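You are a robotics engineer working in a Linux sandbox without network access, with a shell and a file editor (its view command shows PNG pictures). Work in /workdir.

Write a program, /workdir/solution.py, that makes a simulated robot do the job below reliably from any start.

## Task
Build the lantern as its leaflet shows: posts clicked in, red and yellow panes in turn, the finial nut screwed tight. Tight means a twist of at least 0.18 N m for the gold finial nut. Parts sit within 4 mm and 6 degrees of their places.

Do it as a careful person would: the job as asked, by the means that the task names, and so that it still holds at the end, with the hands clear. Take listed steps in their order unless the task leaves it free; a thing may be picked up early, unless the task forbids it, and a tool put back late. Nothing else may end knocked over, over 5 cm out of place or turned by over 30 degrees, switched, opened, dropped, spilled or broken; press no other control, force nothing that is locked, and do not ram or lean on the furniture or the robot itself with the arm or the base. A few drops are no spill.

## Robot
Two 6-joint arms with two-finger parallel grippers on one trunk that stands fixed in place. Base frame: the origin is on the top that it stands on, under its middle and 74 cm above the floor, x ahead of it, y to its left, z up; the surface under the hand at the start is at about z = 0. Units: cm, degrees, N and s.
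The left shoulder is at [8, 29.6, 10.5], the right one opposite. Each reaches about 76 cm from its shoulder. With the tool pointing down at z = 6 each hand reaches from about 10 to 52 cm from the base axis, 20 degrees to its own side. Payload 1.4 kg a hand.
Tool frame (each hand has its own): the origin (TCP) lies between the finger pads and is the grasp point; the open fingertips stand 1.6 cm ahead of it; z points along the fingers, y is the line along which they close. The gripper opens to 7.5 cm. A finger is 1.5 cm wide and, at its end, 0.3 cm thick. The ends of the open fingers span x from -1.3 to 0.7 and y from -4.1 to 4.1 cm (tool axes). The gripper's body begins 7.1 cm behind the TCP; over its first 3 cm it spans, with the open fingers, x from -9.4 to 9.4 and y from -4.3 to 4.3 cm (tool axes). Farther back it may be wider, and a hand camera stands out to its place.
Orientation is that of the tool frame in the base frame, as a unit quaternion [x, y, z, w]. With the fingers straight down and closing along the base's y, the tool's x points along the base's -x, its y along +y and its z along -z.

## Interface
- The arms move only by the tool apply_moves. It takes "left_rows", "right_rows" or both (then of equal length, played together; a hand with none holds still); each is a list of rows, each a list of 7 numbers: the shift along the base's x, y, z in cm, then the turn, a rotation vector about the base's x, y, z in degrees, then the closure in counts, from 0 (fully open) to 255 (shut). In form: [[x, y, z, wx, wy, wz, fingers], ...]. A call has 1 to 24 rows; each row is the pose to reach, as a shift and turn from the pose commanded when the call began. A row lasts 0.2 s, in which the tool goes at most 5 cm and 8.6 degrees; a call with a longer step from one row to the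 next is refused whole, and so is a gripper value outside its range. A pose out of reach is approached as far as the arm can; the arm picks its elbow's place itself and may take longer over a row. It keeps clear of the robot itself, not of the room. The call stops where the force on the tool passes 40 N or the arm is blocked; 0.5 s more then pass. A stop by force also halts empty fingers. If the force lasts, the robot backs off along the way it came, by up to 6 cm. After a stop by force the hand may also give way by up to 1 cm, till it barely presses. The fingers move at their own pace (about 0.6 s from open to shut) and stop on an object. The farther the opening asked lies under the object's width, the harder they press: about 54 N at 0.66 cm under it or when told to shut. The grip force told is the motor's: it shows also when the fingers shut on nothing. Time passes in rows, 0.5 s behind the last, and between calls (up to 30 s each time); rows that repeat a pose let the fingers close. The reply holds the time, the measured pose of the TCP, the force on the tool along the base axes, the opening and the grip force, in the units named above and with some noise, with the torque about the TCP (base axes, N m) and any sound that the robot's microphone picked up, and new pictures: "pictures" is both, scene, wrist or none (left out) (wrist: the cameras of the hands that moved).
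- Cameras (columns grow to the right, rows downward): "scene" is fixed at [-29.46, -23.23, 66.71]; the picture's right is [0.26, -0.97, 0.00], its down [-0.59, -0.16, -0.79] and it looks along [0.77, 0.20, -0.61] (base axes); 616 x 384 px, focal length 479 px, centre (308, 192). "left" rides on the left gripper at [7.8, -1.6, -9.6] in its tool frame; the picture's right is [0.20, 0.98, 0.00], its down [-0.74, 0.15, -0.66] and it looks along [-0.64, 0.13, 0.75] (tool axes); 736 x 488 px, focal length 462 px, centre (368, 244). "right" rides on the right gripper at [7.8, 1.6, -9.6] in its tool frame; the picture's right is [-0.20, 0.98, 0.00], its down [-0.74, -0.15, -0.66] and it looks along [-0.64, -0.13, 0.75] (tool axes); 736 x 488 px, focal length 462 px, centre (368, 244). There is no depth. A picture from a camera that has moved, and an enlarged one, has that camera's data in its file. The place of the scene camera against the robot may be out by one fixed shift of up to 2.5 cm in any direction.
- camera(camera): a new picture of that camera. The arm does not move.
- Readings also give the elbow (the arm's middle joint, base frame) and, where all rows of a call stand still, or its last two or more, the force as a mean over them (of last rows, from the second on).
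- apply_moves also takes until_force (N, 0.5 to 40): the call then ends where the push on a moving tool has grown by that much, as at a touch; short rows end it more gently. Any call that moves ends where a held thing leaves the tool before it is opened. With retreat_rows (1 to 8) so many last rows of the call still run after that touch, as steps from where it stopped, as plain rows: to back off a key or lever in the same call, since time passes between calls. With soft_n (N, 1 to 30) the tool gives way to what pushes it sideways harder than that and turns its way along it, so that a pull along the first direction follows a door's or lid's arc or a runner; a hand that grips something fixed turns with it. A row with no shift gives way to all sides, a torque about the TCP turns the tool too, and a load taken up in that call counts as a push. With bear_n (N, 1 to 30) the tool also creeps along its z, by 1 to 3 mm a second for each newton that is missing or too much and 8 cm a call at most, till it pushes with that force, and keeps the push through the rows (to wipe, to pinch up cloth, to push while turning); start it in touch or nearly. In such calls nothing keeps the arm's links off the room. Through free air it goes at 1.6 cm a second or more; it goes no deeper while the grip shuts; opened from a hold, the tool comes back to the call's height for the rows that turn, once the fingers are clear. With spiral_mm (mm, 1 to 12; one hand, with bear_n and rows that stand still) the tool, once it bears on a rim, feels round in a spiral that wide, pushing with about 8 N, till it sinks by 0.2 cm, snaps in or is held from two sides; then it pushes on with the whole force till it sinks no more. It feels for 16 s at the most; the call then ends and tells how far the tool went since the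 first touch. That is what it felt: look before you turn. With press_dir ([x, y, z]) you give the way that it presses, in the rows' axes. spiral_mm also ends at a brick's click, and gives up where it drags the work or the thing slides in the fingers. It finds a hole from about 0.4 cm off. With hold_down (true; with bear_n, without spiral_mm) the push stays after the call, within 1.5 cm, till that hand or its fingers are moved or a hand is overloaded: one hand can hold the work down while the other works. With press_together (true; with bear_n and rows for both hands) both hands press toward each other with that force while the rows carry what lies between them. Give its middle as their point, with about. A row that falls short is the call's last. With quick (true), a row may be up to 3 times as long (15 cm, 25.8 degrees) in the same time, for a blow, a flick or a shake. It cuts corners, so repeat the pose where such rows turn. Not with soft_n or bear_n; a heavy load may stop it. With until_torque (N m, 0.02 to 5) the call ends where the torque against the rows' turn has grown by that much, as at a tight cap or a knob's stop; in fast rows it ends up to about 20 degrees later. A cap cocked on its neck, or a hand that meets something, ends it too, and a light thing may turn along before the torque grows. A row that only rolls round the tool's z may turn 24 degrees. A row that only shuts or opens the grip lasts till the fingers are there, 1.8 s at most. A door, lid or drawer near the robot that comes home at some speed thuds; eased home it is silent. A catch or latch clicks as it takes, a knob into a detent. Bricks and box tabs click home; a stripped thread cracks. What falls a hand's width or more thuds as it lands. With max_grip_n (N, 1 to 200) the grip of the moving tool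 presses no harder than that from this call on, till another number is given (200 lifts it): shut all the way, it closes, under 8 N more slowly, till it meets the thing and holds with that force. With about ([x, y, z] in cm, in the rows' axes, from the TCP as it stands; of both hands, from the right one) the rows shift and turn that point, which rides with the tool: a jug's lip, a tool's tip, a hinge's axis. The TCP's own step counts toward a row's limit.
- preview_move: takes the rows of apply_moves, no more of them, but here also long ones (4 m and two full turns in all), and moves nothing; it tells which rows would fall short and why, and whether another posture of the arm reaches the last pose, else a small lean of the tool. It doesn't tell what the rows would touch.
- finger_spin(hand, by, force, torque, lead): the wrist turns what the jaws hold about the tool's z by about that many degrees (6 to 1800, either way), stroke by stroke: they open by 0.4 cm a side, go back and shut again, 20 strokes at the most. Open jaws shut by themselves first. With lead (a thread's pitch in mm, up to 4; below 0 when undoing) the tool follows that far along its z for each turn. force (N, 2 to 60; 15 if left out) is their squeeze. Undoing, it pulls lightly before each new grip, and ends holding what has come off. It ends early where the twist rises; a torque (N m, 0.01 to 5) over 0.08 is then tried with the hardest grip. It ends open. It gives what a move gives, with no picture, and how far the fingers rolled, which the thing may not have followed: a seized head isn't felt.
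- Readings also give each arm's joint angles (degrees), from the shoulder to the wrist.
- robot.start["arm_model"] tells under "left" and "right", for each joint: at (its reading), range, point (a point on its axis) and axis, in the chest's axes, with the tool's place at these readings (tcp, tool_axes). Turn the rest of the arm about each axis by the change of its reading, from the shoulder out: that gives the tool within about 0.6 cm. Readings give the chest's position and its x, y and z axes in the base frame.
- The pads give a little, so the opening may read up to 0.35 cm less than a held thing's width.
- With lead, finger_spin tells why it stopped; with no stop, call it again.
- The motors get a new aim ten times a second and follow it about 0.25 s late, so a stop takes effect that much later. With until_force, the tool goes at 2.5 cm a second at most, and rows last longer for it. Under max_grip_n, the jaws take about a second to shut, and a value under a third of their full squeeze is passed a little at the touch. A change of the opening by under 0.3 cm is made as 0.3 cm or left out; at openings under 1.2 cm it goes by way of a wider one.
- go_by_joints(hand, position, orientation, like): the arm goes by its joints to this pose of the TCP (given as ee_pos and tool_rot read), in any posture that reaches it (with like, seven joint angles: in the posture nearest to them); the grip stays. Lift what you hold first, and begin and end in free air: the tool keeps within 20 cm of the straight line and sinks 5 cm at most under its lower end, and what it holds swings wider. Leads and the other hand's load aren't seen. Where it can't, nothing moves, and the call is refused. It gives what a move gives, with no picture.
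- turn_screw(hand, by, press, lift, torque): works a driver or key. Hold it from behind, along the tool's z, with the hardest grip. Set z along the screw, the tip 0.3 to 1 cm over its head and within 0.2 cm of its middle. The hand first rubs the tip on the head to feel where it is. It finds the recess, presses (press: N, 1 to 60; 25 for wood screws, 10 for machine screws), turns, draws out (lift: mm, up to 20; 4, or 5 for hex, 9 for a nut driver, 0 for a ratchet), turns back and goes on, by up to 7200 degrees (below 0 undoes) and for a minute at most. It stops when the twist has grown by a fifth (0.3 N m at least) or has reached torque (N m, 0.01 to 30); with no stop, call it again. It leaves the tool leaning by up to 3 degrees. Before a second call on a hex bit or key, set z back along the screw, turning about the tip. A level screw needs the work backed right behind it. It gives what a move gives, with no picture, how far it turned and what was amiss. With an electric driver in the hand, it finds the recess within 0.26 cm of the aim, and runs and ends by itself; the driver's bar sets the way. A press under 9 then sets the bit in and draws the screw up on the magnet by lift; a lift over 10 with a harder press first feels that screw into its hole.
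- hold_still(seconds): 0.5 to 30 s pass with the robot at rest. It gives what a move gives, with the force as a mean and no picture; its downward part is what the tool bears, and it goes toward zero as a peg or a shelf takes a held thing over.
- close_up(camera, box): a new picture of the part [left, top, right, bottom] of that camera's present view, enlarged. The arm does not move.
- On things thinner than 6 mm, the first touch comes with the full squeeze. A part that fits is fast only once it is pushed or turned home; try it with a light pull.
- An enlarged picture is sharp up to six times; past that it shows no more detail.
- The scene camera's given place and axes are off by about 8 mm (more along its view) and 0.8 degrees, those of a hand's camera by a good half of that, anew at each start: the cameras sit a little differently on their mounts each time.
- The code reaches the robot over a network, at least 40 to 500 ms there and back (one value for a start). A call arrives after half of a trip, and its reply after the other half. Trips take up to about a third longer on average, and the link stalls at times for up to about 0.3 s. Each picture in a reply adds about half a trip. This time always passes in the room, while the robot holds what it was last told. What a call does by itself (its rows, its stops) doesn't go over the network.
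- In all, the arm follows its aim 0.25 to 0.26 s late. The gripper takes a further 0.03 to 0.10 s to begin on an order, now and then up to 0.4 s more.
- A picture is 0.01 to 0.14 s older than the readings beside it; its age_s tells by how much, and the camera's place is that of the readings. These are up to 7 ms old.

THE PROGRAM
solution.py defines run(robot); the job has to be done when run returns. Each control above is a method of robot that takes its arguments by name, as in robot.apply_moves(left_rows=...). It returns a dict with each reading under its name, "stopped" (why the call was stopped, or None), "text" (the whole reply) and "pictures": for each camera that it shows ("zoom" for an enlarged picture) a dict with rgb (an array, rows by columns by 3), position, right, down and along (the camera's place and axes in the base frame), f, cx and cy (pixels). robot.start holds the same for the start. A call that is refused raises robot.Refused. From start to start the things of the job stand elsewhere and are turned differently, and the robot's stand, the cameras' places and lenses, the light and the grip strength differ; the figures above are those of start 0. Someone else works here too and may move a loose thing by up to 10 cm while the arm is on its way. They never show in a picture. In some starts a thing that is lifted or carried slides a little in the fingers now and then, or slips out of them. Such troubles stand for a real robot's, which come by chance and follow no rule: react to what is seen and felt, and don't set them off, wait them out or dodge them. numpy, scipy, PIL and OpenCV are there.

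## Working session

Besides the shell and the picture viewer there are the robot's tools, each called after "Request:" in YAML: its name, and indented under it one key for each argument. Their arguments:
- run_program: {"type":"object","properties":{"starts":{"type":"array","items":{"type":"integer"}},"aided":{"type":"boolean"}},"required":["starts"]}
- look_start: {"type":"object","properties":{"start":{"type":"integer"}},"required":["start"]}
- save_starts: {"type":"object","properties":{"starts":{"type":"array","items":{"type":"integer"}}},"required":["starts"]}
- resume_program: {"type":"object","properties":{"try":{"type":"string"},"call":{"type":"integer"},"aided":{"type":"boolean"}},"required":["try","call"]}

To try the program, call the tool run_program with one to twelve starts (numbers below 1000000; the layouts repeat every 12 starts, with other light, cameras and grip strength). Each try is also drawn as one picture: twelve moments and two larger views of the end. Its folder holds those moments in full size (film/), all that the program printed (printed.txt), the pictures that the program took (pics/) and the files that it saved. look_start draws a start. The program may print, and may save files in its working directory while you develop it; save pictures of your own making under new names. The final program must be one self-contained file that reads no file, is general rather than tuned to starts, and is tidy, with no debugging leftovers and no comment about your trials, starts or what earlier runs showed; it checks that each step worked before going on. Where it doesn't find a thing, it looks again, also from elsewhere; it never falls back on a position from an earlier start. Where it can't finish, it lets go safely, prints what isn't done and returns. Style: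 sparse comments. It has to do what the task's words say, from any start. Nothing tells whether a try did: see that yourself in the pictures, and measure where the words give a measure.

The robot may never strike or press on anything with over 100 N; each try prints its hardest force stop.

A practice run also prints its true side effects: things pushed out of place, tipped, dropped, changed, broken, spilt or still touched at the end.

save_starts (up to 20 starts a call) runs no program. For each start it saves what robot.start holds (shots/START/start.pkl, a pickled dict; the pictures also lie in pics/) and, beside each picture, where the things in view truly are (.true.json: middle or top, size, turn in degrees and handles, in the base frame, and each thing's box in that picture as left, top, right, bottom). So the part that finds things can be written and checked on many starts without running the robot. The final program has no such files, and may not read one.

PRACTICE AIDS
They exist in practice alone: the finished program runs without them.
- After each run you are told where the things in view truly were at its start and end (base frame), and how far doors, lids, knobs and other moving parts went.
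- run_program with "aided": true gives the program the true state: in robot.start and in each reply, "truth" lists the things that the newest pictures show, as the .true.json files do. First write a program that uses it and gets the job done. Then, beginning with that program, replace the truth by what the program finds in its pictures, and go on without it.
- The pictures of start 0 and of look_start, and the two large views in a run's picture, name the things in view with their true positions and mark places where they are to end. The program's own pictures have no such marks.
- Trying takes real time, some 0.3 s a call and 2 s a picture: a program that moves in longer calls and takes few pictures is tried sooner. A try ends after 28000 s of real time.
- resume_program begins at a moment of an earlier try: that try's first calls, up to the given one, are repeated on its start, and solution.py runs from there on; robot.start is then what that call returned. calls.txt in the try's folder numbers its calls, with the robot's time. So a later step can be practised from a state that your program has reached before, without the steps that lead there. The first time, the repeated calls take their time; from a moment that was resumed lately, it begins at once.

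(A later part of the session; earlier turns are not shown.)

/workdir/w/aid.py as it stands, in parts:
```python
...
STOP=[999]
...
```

```bash
cd /workdir; cat > w/log.sh <<'EOF'
#!/bin/bash
# short view of a run's log
grep -v "scan\|sighting\|sweep\|^  CUT.*was asked" $1/printed.txt | sed "s/ None//g; s/\[\"stopped in row.*//; s/\['stopped in row.*/STOP/; s/ \[\]$//" | cut -c1-${2:-170}
EOF
chmod +x w/log.sh; w/log.sh runs/025_start104 | grep -v " fix \|review\|closed\|glance" | sed -n '1,200p' | cut -c1-135
```

```text
mount left [  0.96 200.57]
mount right [  0.88 200.26]
calib 0.85 [-0.69  0.17]
CHECKPOINT 45 t=98
RING  [ 17.1 -10.5   2.6] 8.0 right lean 25.0 25.0
  watch 519 14.3 [[37.  6. 29.]] [-42. -10. 104.  44. -46. 111.]
  miss [0.1  0.54]
  [66] lower 10.9 at [ 0.06  0.03 10.96] right lag [ 0.5 -0.7 -0.6] F [2.7 1.1 1.3] tq [-0.11  0.03 -0.01] w 4.03
  [67] lower -0.1 at [-0.06  0.19  0.22] right lag [-0.5  1.   2.1] F [-0.6 -0.9  6.7] tq [-0.14  0.1   0.02] w 3.99
  confirm ring [  0.96 130.97] 0.22 0.6
CHECKPOINT 71 t=140
POST  [23.4 -6.9  1.4] 12.8 left lean 15.0 15.0
  watch 145 11.8 [[ 20. -40.  27.]] [  7. -29. 114.  72.  -4. -69.]
  miss [0.15 0.77]
  [97] lower 0.4 at [0.03 0.03 0.58] left lag [-1.1  0.4  0.2] F [ 1.1 -1.4  1. ] tq [0.02 0.03 0.02] w 1.25
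  [98] lower -0.1 at [0.   0.02 0.03] left lag [-1.1  0.7  1. ] F [ 1.8 -3.1  4.6] tq [0.06 0.04 0.02] w 1.25
  [99] press at [-0.03  0.01 -0.02] 0.3 left lag [-1.4  0.8  3.5] F [ 2.2 -2.6  9. ] tq [0.03 0.01 0.01] w 1.25
  [100] press at [ 0.07  0.02 -0.09] 0.1 left lag [-0.7  1.   5.8] F [-2.7  3.8  9.7] tq [-0.01  0.03 -0.01] w 1.25
  [101] press at [ 0.02  0.01 -0.21] 0.2 left lag [-0.5  1.1  7.6] F [ 0.5 -2.1 16.4] tq [ 0.13  0.17 -0.06] w 1.25 ['heard: snap']
  confirm post [ 0.93 92.88] 0.11 0.1
CHECKPOINT 106 t=193
POST  [17.1 -3.3  1.4] 13.2 left lean 10.0 10.0
  watch 266 13.4 [[48. -8. 28.]] [ 14.  29.  77.  82.  44. 111.]
  miss [0.12 0.71]
  [127] lower 0.4 at [-0.06  0.01  0.51] left lag [-1.1 -0.1 -0.2] F [ 1.3 -3.6  1. ] tq [0.02 0.02 0.  ] w 1.25
  [128] lower -0.1 at [0.02 0.04 0.13] left lag [-0.9  0.4  1.6] F [ 0.  -2.5  8.8] tq [0.01 0.04 0.05] w 1.25
  [129] press at [0.07 0.1  0.09] 0.5 left lag [-0.3  1.4  4.1] F [ 0.1 -2.5 12.2] tq [ 0.04 -0.04  0.01] w 1.25
  [130] press at [-0.03  0.04  0.03] 0.4 left lag [-0.6  1.8  6.4] F [ 0.2  1.9 16.2] tq [ 0.02  0.04 -0.07] w 1.25
  [131] press at [ 0.02 -0.03 -0.09] 0.1 left lag [-0.3  1.6  8.2] F [-0.1  3.2 19. ] tq [-0.08  0.12 -0.02] w 1.25 ['heard: snap']
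  confirm post [  0.83 110.98] 0.14 0.1
CHECKPOINT 136 t=232
POST  [10.7 -6.9  1.4] 13.0 left lean 10.0 10.0
  watch 350 13.8 [[ 42. -14.  30.]] [  7.  10.  97.  82.  43. 109.]
  miss [0.18 0.45]
  [161] lower 0.4 at [-0.05 -0.05  0.63] left lag [-1.  -0.4 -0.1] F [-0.2 -1.6  1. ] tq [ 0.05  0.   -0.01] w 1.25
  [162] lower -0.1 at [-0.01  0.02  0.09] left lag [-1.1 -0.1  1.3] F [-0.6 -0.8  5.2] tq [ 0.02 -0.01  0.02] w 1.25
  [163] press at [-0.03  0.03  0.03] 0.3 left lag [-1.4  0.2  3.5] F [-0.1 -4.1 10.6] tq [0.04 0.02 0.01] w 1.25
  [164] press at [ 0.04 -0.09 -0.12] 0.6 left lag [-1.1 -0.7  5. ] F [-0.9  2.4 10.6] tq [ 0.11 -0.01 -0.03] w 1.25 ['heard: snap']
  confirm post [ 0.87 92.52] 0.09 0.3
CHECKPOINT 169 t=281
POST  [ 10.7 -14.2   1.4] 12.4 left lean 20.0 20.0
  watch 150 13.2 [[ 38. -23.  29.]] [ -9.  -7. 111.  82.  34. 111.]
  watch 161 12.8 [[ 34. -22.  26.]] [ -8. -13. 126.  76.  39. 111.]
  miss [0.09 0.3 ]
  [195] lower 0.4 at [-0.02  0.04  0.28] left lag [ 0.8 -1.1 -1.4] F [ 0.8 -5.3  2.4] tq [0.06 0.   0.03] w 1.25
  [196] lower -0.1 at [0.05 0.02 0.18] left lag [ 1.3 -0.9  0.9] F [ 0.1 -2.4  5.3] tq [ 0.09 -0.01  0.03] w 1.25
  [197] press at [-0.06  0.01  0.06] 0.3 left lag [ 0.7 -0.9  2.6] F [ 0.  -3.4  7.6] tq [ 0.25 -0.03 -0.04] w 1.25 ['heard: snap']
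  confirm post [  0.86 120.88] 0.08 0.1
CHECKPOINT 202 t=341
POST  [ 17.  -17.8   1.4] 12.1 left lean 25.0 25.0
  watch 160 10.2 [[ 35. -25.  32.]] [-13. -18. 107.  80.  12. 111.]
  watch 62 9.6 [[ 34. -26.  39.]] [-16. -18. 105.  78.  35. 111.]
  miss [0.24 0.34]
  miss [0.28 0.15]
  [235] lower 0.4 at [-0.06 -0.04  0.58] left lag [-1.   0.4 -2.3] F [ 1.1 -7.   2.2] tq [ 0.04 -0.02 -0.01] w 1.25
  [236] lower -0.1 at [ 0.05 -0.03  0.15] left lag [-0.6  0.1 -0.4] F [ 1.7 -5.3  4.4] tq [ 0.09 -0.03  0.05] w 1.25
  [237] press at [ 0.03 -0.02  0.1 ] 0.7 left lag [-0.3 -0.1  2.1] F [ 0.5 -7.3  7. ] tq [0.09 0.   0.01] w 1.25
  [238] press at [-0.03 -0.05  0.  ] 0.6 left lag [-0.7 -0.6  3.9] F [-0.6  1.9  6.5] tq [ 0.06 -0.05  0.03] w 1.25
  [239] press at [-0.03 -0.03 -0.06] 0.3 left lag [-1.  -0.8  6.2] F [ 0.3 -0.8 12.7] tq [ 0.15  0.01 -0.01] w 1.25
  [240] press at [ 0.06 -0.06 -0.13] 0.2 left lag [-0.4 -1.4  8.5] F [-3.5  7.5 10.7] tq [ 0.02  0.   -0.03] w 1.25
  [241] press at [-0.03 -0.05 -0.25] 0.2 left lag [-0.8 -1.9 10.4] F [-0.5  1.2 17.6] tq [ 0.03 -0.11 -0.03] w 1.25 ['heard: snap']
  confirm post [  0.93 121.83] 0.03 0.4
CHECKPOINT 246 t=415
POST  [ 23.2 -14.2   1.4] 12.1 left lean 20.0 20.0
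  watch 86 9.8 [[ 41. -18.  38.]] [  1.  -0.  97.  59.  38. 109.]
  miss [0.14 0.09]
  [273] lower 0.4 at [-0.03  0.01  0.49] left lag [-0.4  1.2 -1.6] F [ 4.4 -8.7  1.2] tq [0.08 0.01 0.01] w 1.25
  [274] lower -0.1 at [ 0.01 -0.03  0.13] left lag [-0.4  0.9  0.2] F [ 2.5 -6.5  6.4] tq [ 0.11 -0.01  0.  ] w 1.25
  [275] press at [-0.06 -0.02  0.04] 0.4 left lag [-0.9  0.7  2.2] F [-2.1  6.9  2.3] tq [ 0.01 -0.02  0.06] w 1.25
  [276] press at [-0.06 -0.02 -0.01] 0.2 left lag [-1.5  0.5  4.7] F [-2.   5.2  5.8] tq [0.01 0.04 0.01] w 1.25
  [277] press at [-0.04  0.01 -0.14] 0.1 left lag [-1.8  0.6  6.4] F [-0.3  0.6 10.8] tq [-0.15 -0.14  0.  ] w 1.25 ['heard: snap']
  confirm post [ 0.96 75.36] 0.08 0.3
CHECKPOINT 282 t=467
RED  [ 20.  -16.    1.1] 11.2 right lean 15.0 15.0
  watch 512 14.1 [[ 7. 11. 29.]] [-53. -15. 105.  66. -22. -37.]
  miss [0.07 0.54]
  [304] lower 0.7 at [0.05 0.04 0.69] right lag [-1.4  0.1 -0.4] F [-0.4  2.9  1.6] tq [-0.03  0.05 -0.01] w 0.33
  [305] lower -0.1 at [-0.04  0.01  0.08] right lag [-1.7  0.3  0.9] F [1.2 0.6 5.6] tq [-0.06  0.15 -0.01] w 0.33
  confirm red [ 0.93 81.51] 0.06 0.2
CHECKPOINT 309 t=508
RED  [ 10.7 -10.5   1.1] 10.0 right lean 15.0 15.0
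  watch 528 13.4 [[40. 10. 31.]] [-41.  -5.  93.  56. -25. 111.]
  miss [0.05 1.1 ]
  [338] lower 0.7 at [-0.09  0.01  1.23] right lag [-0.6  0.   5.8] F [ 1.2 -1.6 20.2] tq [-0.17  0.09  0.01] w 0.33
  miss [0.11 0.67]
  [345] lower 0.7 at [-0.04 -0.19  1.24] right lag [-1.  -3.   4.9] F [-1.4 -2.8 16.8] tq [0.17 0.12 0.01] w 0.33
  miss [0.15 0.74]
  [351] lower 0.7 at [-0.01 -0.01  1.16] right lag [-0.7 -2.2  4.8] F [-0.6 -1.9 23.4] tq [-0.09  0.05  0.  ] w 0.33
  miss [0.14 0.95]
  [358] lower 0.7 at [0.03 0.04 0.77] right lag [-0.2 -0.6  0.5] F [0.3 2.8 1.8] tq [0.01 0.03 0.02] w 0.33
  [359] lower -0.1 at [-0.07  0.03  0.03] right lag [-0.9 -0.3  1.4] F [-0.1  1.3  9.5] tq [-0.22  0.03  0.  ] w 0.33
  confirm red [ 0.96 82.45] 0.06 0.3
CHECKPOINT 363 t=584
RED  [20.1 -5.2  1.1] 9.0 right lean 5.0 5.0
  watch 399 14.1 [[36. 24. 24.]] [-18. -15. 104.  73. -45. 111.]
  miss [0.07 0.56]
  [390] lower 0.7 at [0.   0.04 0.84] right lag [-0.3 -0.4  0.9] F [ 0.2 -0.2  1.8] tq [-0.01  0.03  0.02] w 0.33
  [391] lower -0.1 at [ 0.02  0.04 -0.  ] right lag [-0.1  0.   1.4] F [2.  2.2 5.9] tq [-0.15 -0.12  0.04] w 0.33
  confirm red [  0.98 111.7 ] 0.08 0.1
CHECKPOINT 395 t=632
YELLOW  [ 13.8 -16.    1.1] 6.3 right lean 5.0 5.0
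  watch 516 13.0 [[11. 12. 23.]] [-54.  -6. 108.  58. -43.  -7.]
  miss [0.09 0.42]
  [421] lower 0.7 at [-0.07 -0.    1.11] right lag [-0.4 -0.4  3.4] F [ 0.1  1.5 14.5] tq [-0.21 -0.3  -0.01] w 0.33
  miss [0.08 1.1 ]
  [429] lower 0.7 at [-0.38 -0.2   1.22] right lag [-1.9 -1.9  5. ] F [ 1.1 -1.4 23.5] tq [-0.22 -0.29 -0.02] w 0.33
  miss [0.11 0.29]
  [436] lower 0.7 at [-0.03 -0.12  1.04] right lag [-0.4 -1.   3. ] F [-0.7  3.2 16. ] tq [-0.31 -0.28 -0.02] w 0.33
  miss [0.11 0.25]
  [444] lower 0.7 at [-0.3  -0.24  1.22] right lag [-1.3 -2.   4.4] F [ 2.  -0.5 22.8] tq [-0.14 -0.19 -0.06] w 0.33
  miss [0.06 0.66]
  [453] lower 0.7 at [-0.17 -0.12  1.26] right lag [-1.5 -1.3  5.3] F [ 0.3 -0.7 23. ] tq [-0.22 -0.34 -0.02] w 0.33
Setback: the yellow does not go in
CHECKPOINT 482 t=768
  watch 564 14.0 [[28.  7. 27.]] [-65.  -8.  99.  78. -14. 109.]
  miss [0.11 0.59]
  [499] lower 0.7 at [0.01 0.01 0.91] right lag [ 1.8 -0.4  0.7] F [0.2 2.9 7.1] tq [-0.21 -0.23  0.  ] w 0.33
  [500] lower -0.1 at [-0.24  0.17  0.74] right lag [0. 0. 0.] F [1.7 1.1 2.9] tq [-0.05 -0.01  0.02] w 0.33 
  miss [0.13 1.94]
  [507] lower 0.7 at [-0.42 -0.05  1.26] right lag [-1.  -2.1  4.8] F [ 4.9 -3.8 23.3] tq [-0.2  -0.27 -0.01] w 0.33
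  miss [0.31 0.8 ]
  miss [0.07 0.42]
  [519] lower 0.7 at [-0.08  0.08  1.22] right lag [ 0.3 -1.8  4.1] F [ 4.9 -3.  20.8] tq [-0.14 -0.17 -0.02] w 0.33
  miss [0.06 0.82]
  [525] lower 0.7 at [-0.14 -0.04  1.19] right lag [-0.1 -1.2  4. ] F [ 3.6 -0.6 18.8] tq [-0.19 -0.32 -0.04] w 0.33
  miss [0.1  0.63]
  [533] lower 0.7 at [-0.15 -0.01  1.17] right lag [-0.1 -2.5  4.4] F [ 6.1 -3.7 21.2] tq [0.01 0.13 0.  ] w 0.33
Setback: the yellow does not go in
CHECKPOINT 560 t=900
  watch 582 12.6 [[49.  6. 21.]] [-33.  13.  95.  33. -46. 108.]
  miss [0.16 0.16]
  [574] lower 0.7 at [-0.07 -0.03  0.78] right lag [ 0.1 -0.1 -0.9] F [-0.1  0.2  0.7] tq [0.06 0.01 0.02] w 0.3
  [575] lower -0.1 at [ 0.02 -0.01 -0.03] right lag [ 0.3 -0.2 -0.7] F [0.3 1.  1.9] tq [ 0.04  0.07 -0.01] w 0.3
  confirm yellow [ 0.82 89.4 ] 0.49 5.0
CHECKPOINT 579 t=923
YELLOW  [ 13.8 -16.2   1.1] 6.1 right lean 5.0 0.0
  watch 555 13.7 [[31. 15. 33.]] [-57.  -5.  88.  77.   7.  85.]
  miss [0.13 0.93]
  [607] lower 0.7 at [-0.27 -0.13  1.32] right lag [-1.1 -2.7  4.7] F [ 2.8 -2.5 23.6] tq [-0.17 -0.22  0.03] w 0.33
  miss [0.03 1.13]
  [616] lower 0.7 at [-0.34 -0.15  1.24] right lag [-2.1 -3.2  4.7] F [ 4.3 -2.1 26.2] tq [-0.13 -0.08 -0.03] w 0.33
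  miss [0.08 0.6 ]
  [623] lower 0.7 at [-0.08 -0.09  1.17] right lag [ 0.9 -2.1  4. ] F [ 2.6  0.  20.3] tq [-0.24 -0.21  0.02] w 0.33
  miss [0.09 0.34]
  [630] lower 0.7 at [-0.3  -0.1   1.28] right lag [-1.6 -1.6  4.7] F [ 1.2 -1.1 22.3] tq [-0.22 -0.3  -0.01] w 0.33
  miss [0.06 0.63]
  [638] lower 0.7 at [-0.2  -0.09  1.3 ] right lag [-0.2 -2.9  4.3] F [ 4.4 -3.5 23. ] tq [-0.04  0.06 -0.02] w 0.33
Setback: the yellow does not go in
CHECKPOINT 665 t=1066
  watch 558 11.9 [[44. -1. 25.]] [-47.   8. 103.   5. -29.  92.]
  miss [0.14 0.19]
  [678] lower 0.7 at [-0.03  0.02  0.88] right lag [-0.7 -0.4  0.7] F [ 0.3 -0.7  0.9] tq [0.04 0.02 0.04] w 0.33
  [679] lower -0.1 at [0.02 0.02 0.04] right lag [-0.5 -0.2  1.6] F [ 1.9 -0.1  6.9] tq [0.08 0.05 0.01] w 0.33
  confirm yellow [ 0.81 88.51] 0.29 3.6
CHECKPOINT 683 t=1088
YELLOW  [ 13.6 -16.    1.1] 9.3 right lean 4.0 0.0
Setback: no clear way for the right arm
CHECKPOINT 714 t=1151
  watch 585 13.8 [[31. 10. 32.]] [-52. -15.  94.  69. -26. 104.]
  miss [0.23 0.52]
  [729] lower 0.7 at [-0.27 -0.17  1.21] right lag [-1.  -3.8  3.8] F [ 2.8 -2.  22.3] tq [-0.14 -0.19 -0.02] w 0.33
  miss [0.17 0.13]
  [737] lower 0.7 at [-0.29 -0.11  1.19] right lag [-2.4 -2.8  4.4] F [ 3.3 -1.1 23.9] tq [-0.1  -0.11 -0.04] w 0.33
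  miss [0.02 0.28]
  [744] lower 0.7 at [-0.06 -0.09  0.98] right lag [-0.8 -2.2  2.1] F [ 1.   2.2 14.5] tq [-0.25 -0.3   0.02] w 0.33
  [745] lower -0.1 at [-0.22 -0.03  0.89] right lag [0. 0. 0.] F [ 0.8 -1.8 11.6] tq [-0.17 -0.43  0.  ] w 0.33 
  miss [0.06 0.41]
  [753] lower 0.7 at [-0.19 -0.09  1.29] right lag [-1.5 -2.2  2.2] F [ 3.5 -2.2 22.3] tq [-0.06 -0.08 -0.02] w 0.33
  miss [0.04 0.53]
  [761] lower 0.7 at [0.06 0.04 1.02] right lag [-0.5 -2.2  0.3] F [ 1.  -0.1 13.9] tq [-0.27 -0.34  0.01] w 0.33
Setback: the yellow does not go in
CHECKPOINT 788 t=1266
  watch 559 13.0 [[26.  8. 26.]] [-67. -12. 104.  60. -16.  85.]
  miss [0.31 0.67]
  [804] lower 0.7 at [-0.27 -0.25  1.18] right lag [-2.2 -3.4  2.4] F [ 3.6 -0.7 24.6] tq [-0.15 -0.22 -0.03] w 0.33
  miss [0.08 0.18]
  [813] lower 0.7 at [-0.18 -0.17  1.24] right lag [-2.8 -2.5  3. ] F [ 1.  -0.7 22.4] tq [-0.21 -0.3  -0.02] w 0.33
  miss [0.02 0.81]
  [822] lower 0.7 at [-0.13 -0.04  0.86] right lag [-1.8 -3.4 -1.3] F [0.2 1.4 9.7] tq [-0.2  -0.15 -0.03] w 0.33
  [823] lower -0.1 at [-0.21 -0.09  0.75] right lag [0. 0. 0.] F [-0.1  1.1 12.8] tq [-0.22 -0.37  0.02] w 0.33 
  miss [0.13 0.26]
  [831] lower 0.7 at [-0.16  0.08  0.92] right lag [-1.5  0.6 -0.8] F [-0.3 -0.4  7. ] tq [-0.12 -0.22  0.  ] w 0.33
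  [832] lower -0.1 at [-0.39  0.2   0.61] right lag [0. 0. 0.] F [-2.6 -1.3  2.2] tq [-0.06 -0.24 -0.02] w 0.33 
  miss [0.22 2.95]
  miss [0.27 0.68]
  [845] lower 0.7 at [ 0.07 -0.05  0.91] right lag [ 2.7 -0.8  0.5] F [0.8 3.  6.5] tq [-0.23 -0.28 -0.04] w 0.33
  [846] lower -0.1 at [-0.14  0.05  0.75] right lag [0. 0. 0.] F [-2.2 -0.7  0.1] tq [ 0.02 -0.14  0.  ] w 0.33 
Setback: the yellow does not go in
Giving up: too many setbacks
  watch 574 11.5 [[48.  4. 28.]] [-44.  21.  73.  36. -11.  81.]
  miss [0.16 1.08]
  [889] lower 0.7 at [-0.09 -0.01  0.76] right lag [ 0.7 -1.4 -0.6] F [2.7 0.2 0.7] tq [-0.03  0.03  0.  ] w 0.3
  [890] lower -0.1 at [-0.04 -0.06 -0.02] right lag [ 0.2 -2.  -0.3] F [0.1 0.2 1.1] tq [-0.04  0.04 -0.02] w 0.3
  confirm yellow [ 1.   88.61] 0.14 1.2
Not done: yellow, yellow, yellow, roof, nut
cpu 100 calls 897 pics 245 t 1436.9
```

```bash
cd /workdir && wc -l src/*.py
```

```text
  141 src/a_kin.py
   80 src/b_shapes.py
  304 src/c_vision.py
  407 src/d_arm.py
  115 src/e_find.py
  196 src/e_plan.py
  227 src/f_survey.py
  505 src/g_job.py
   11 src/h_run.py
 1986 total
```

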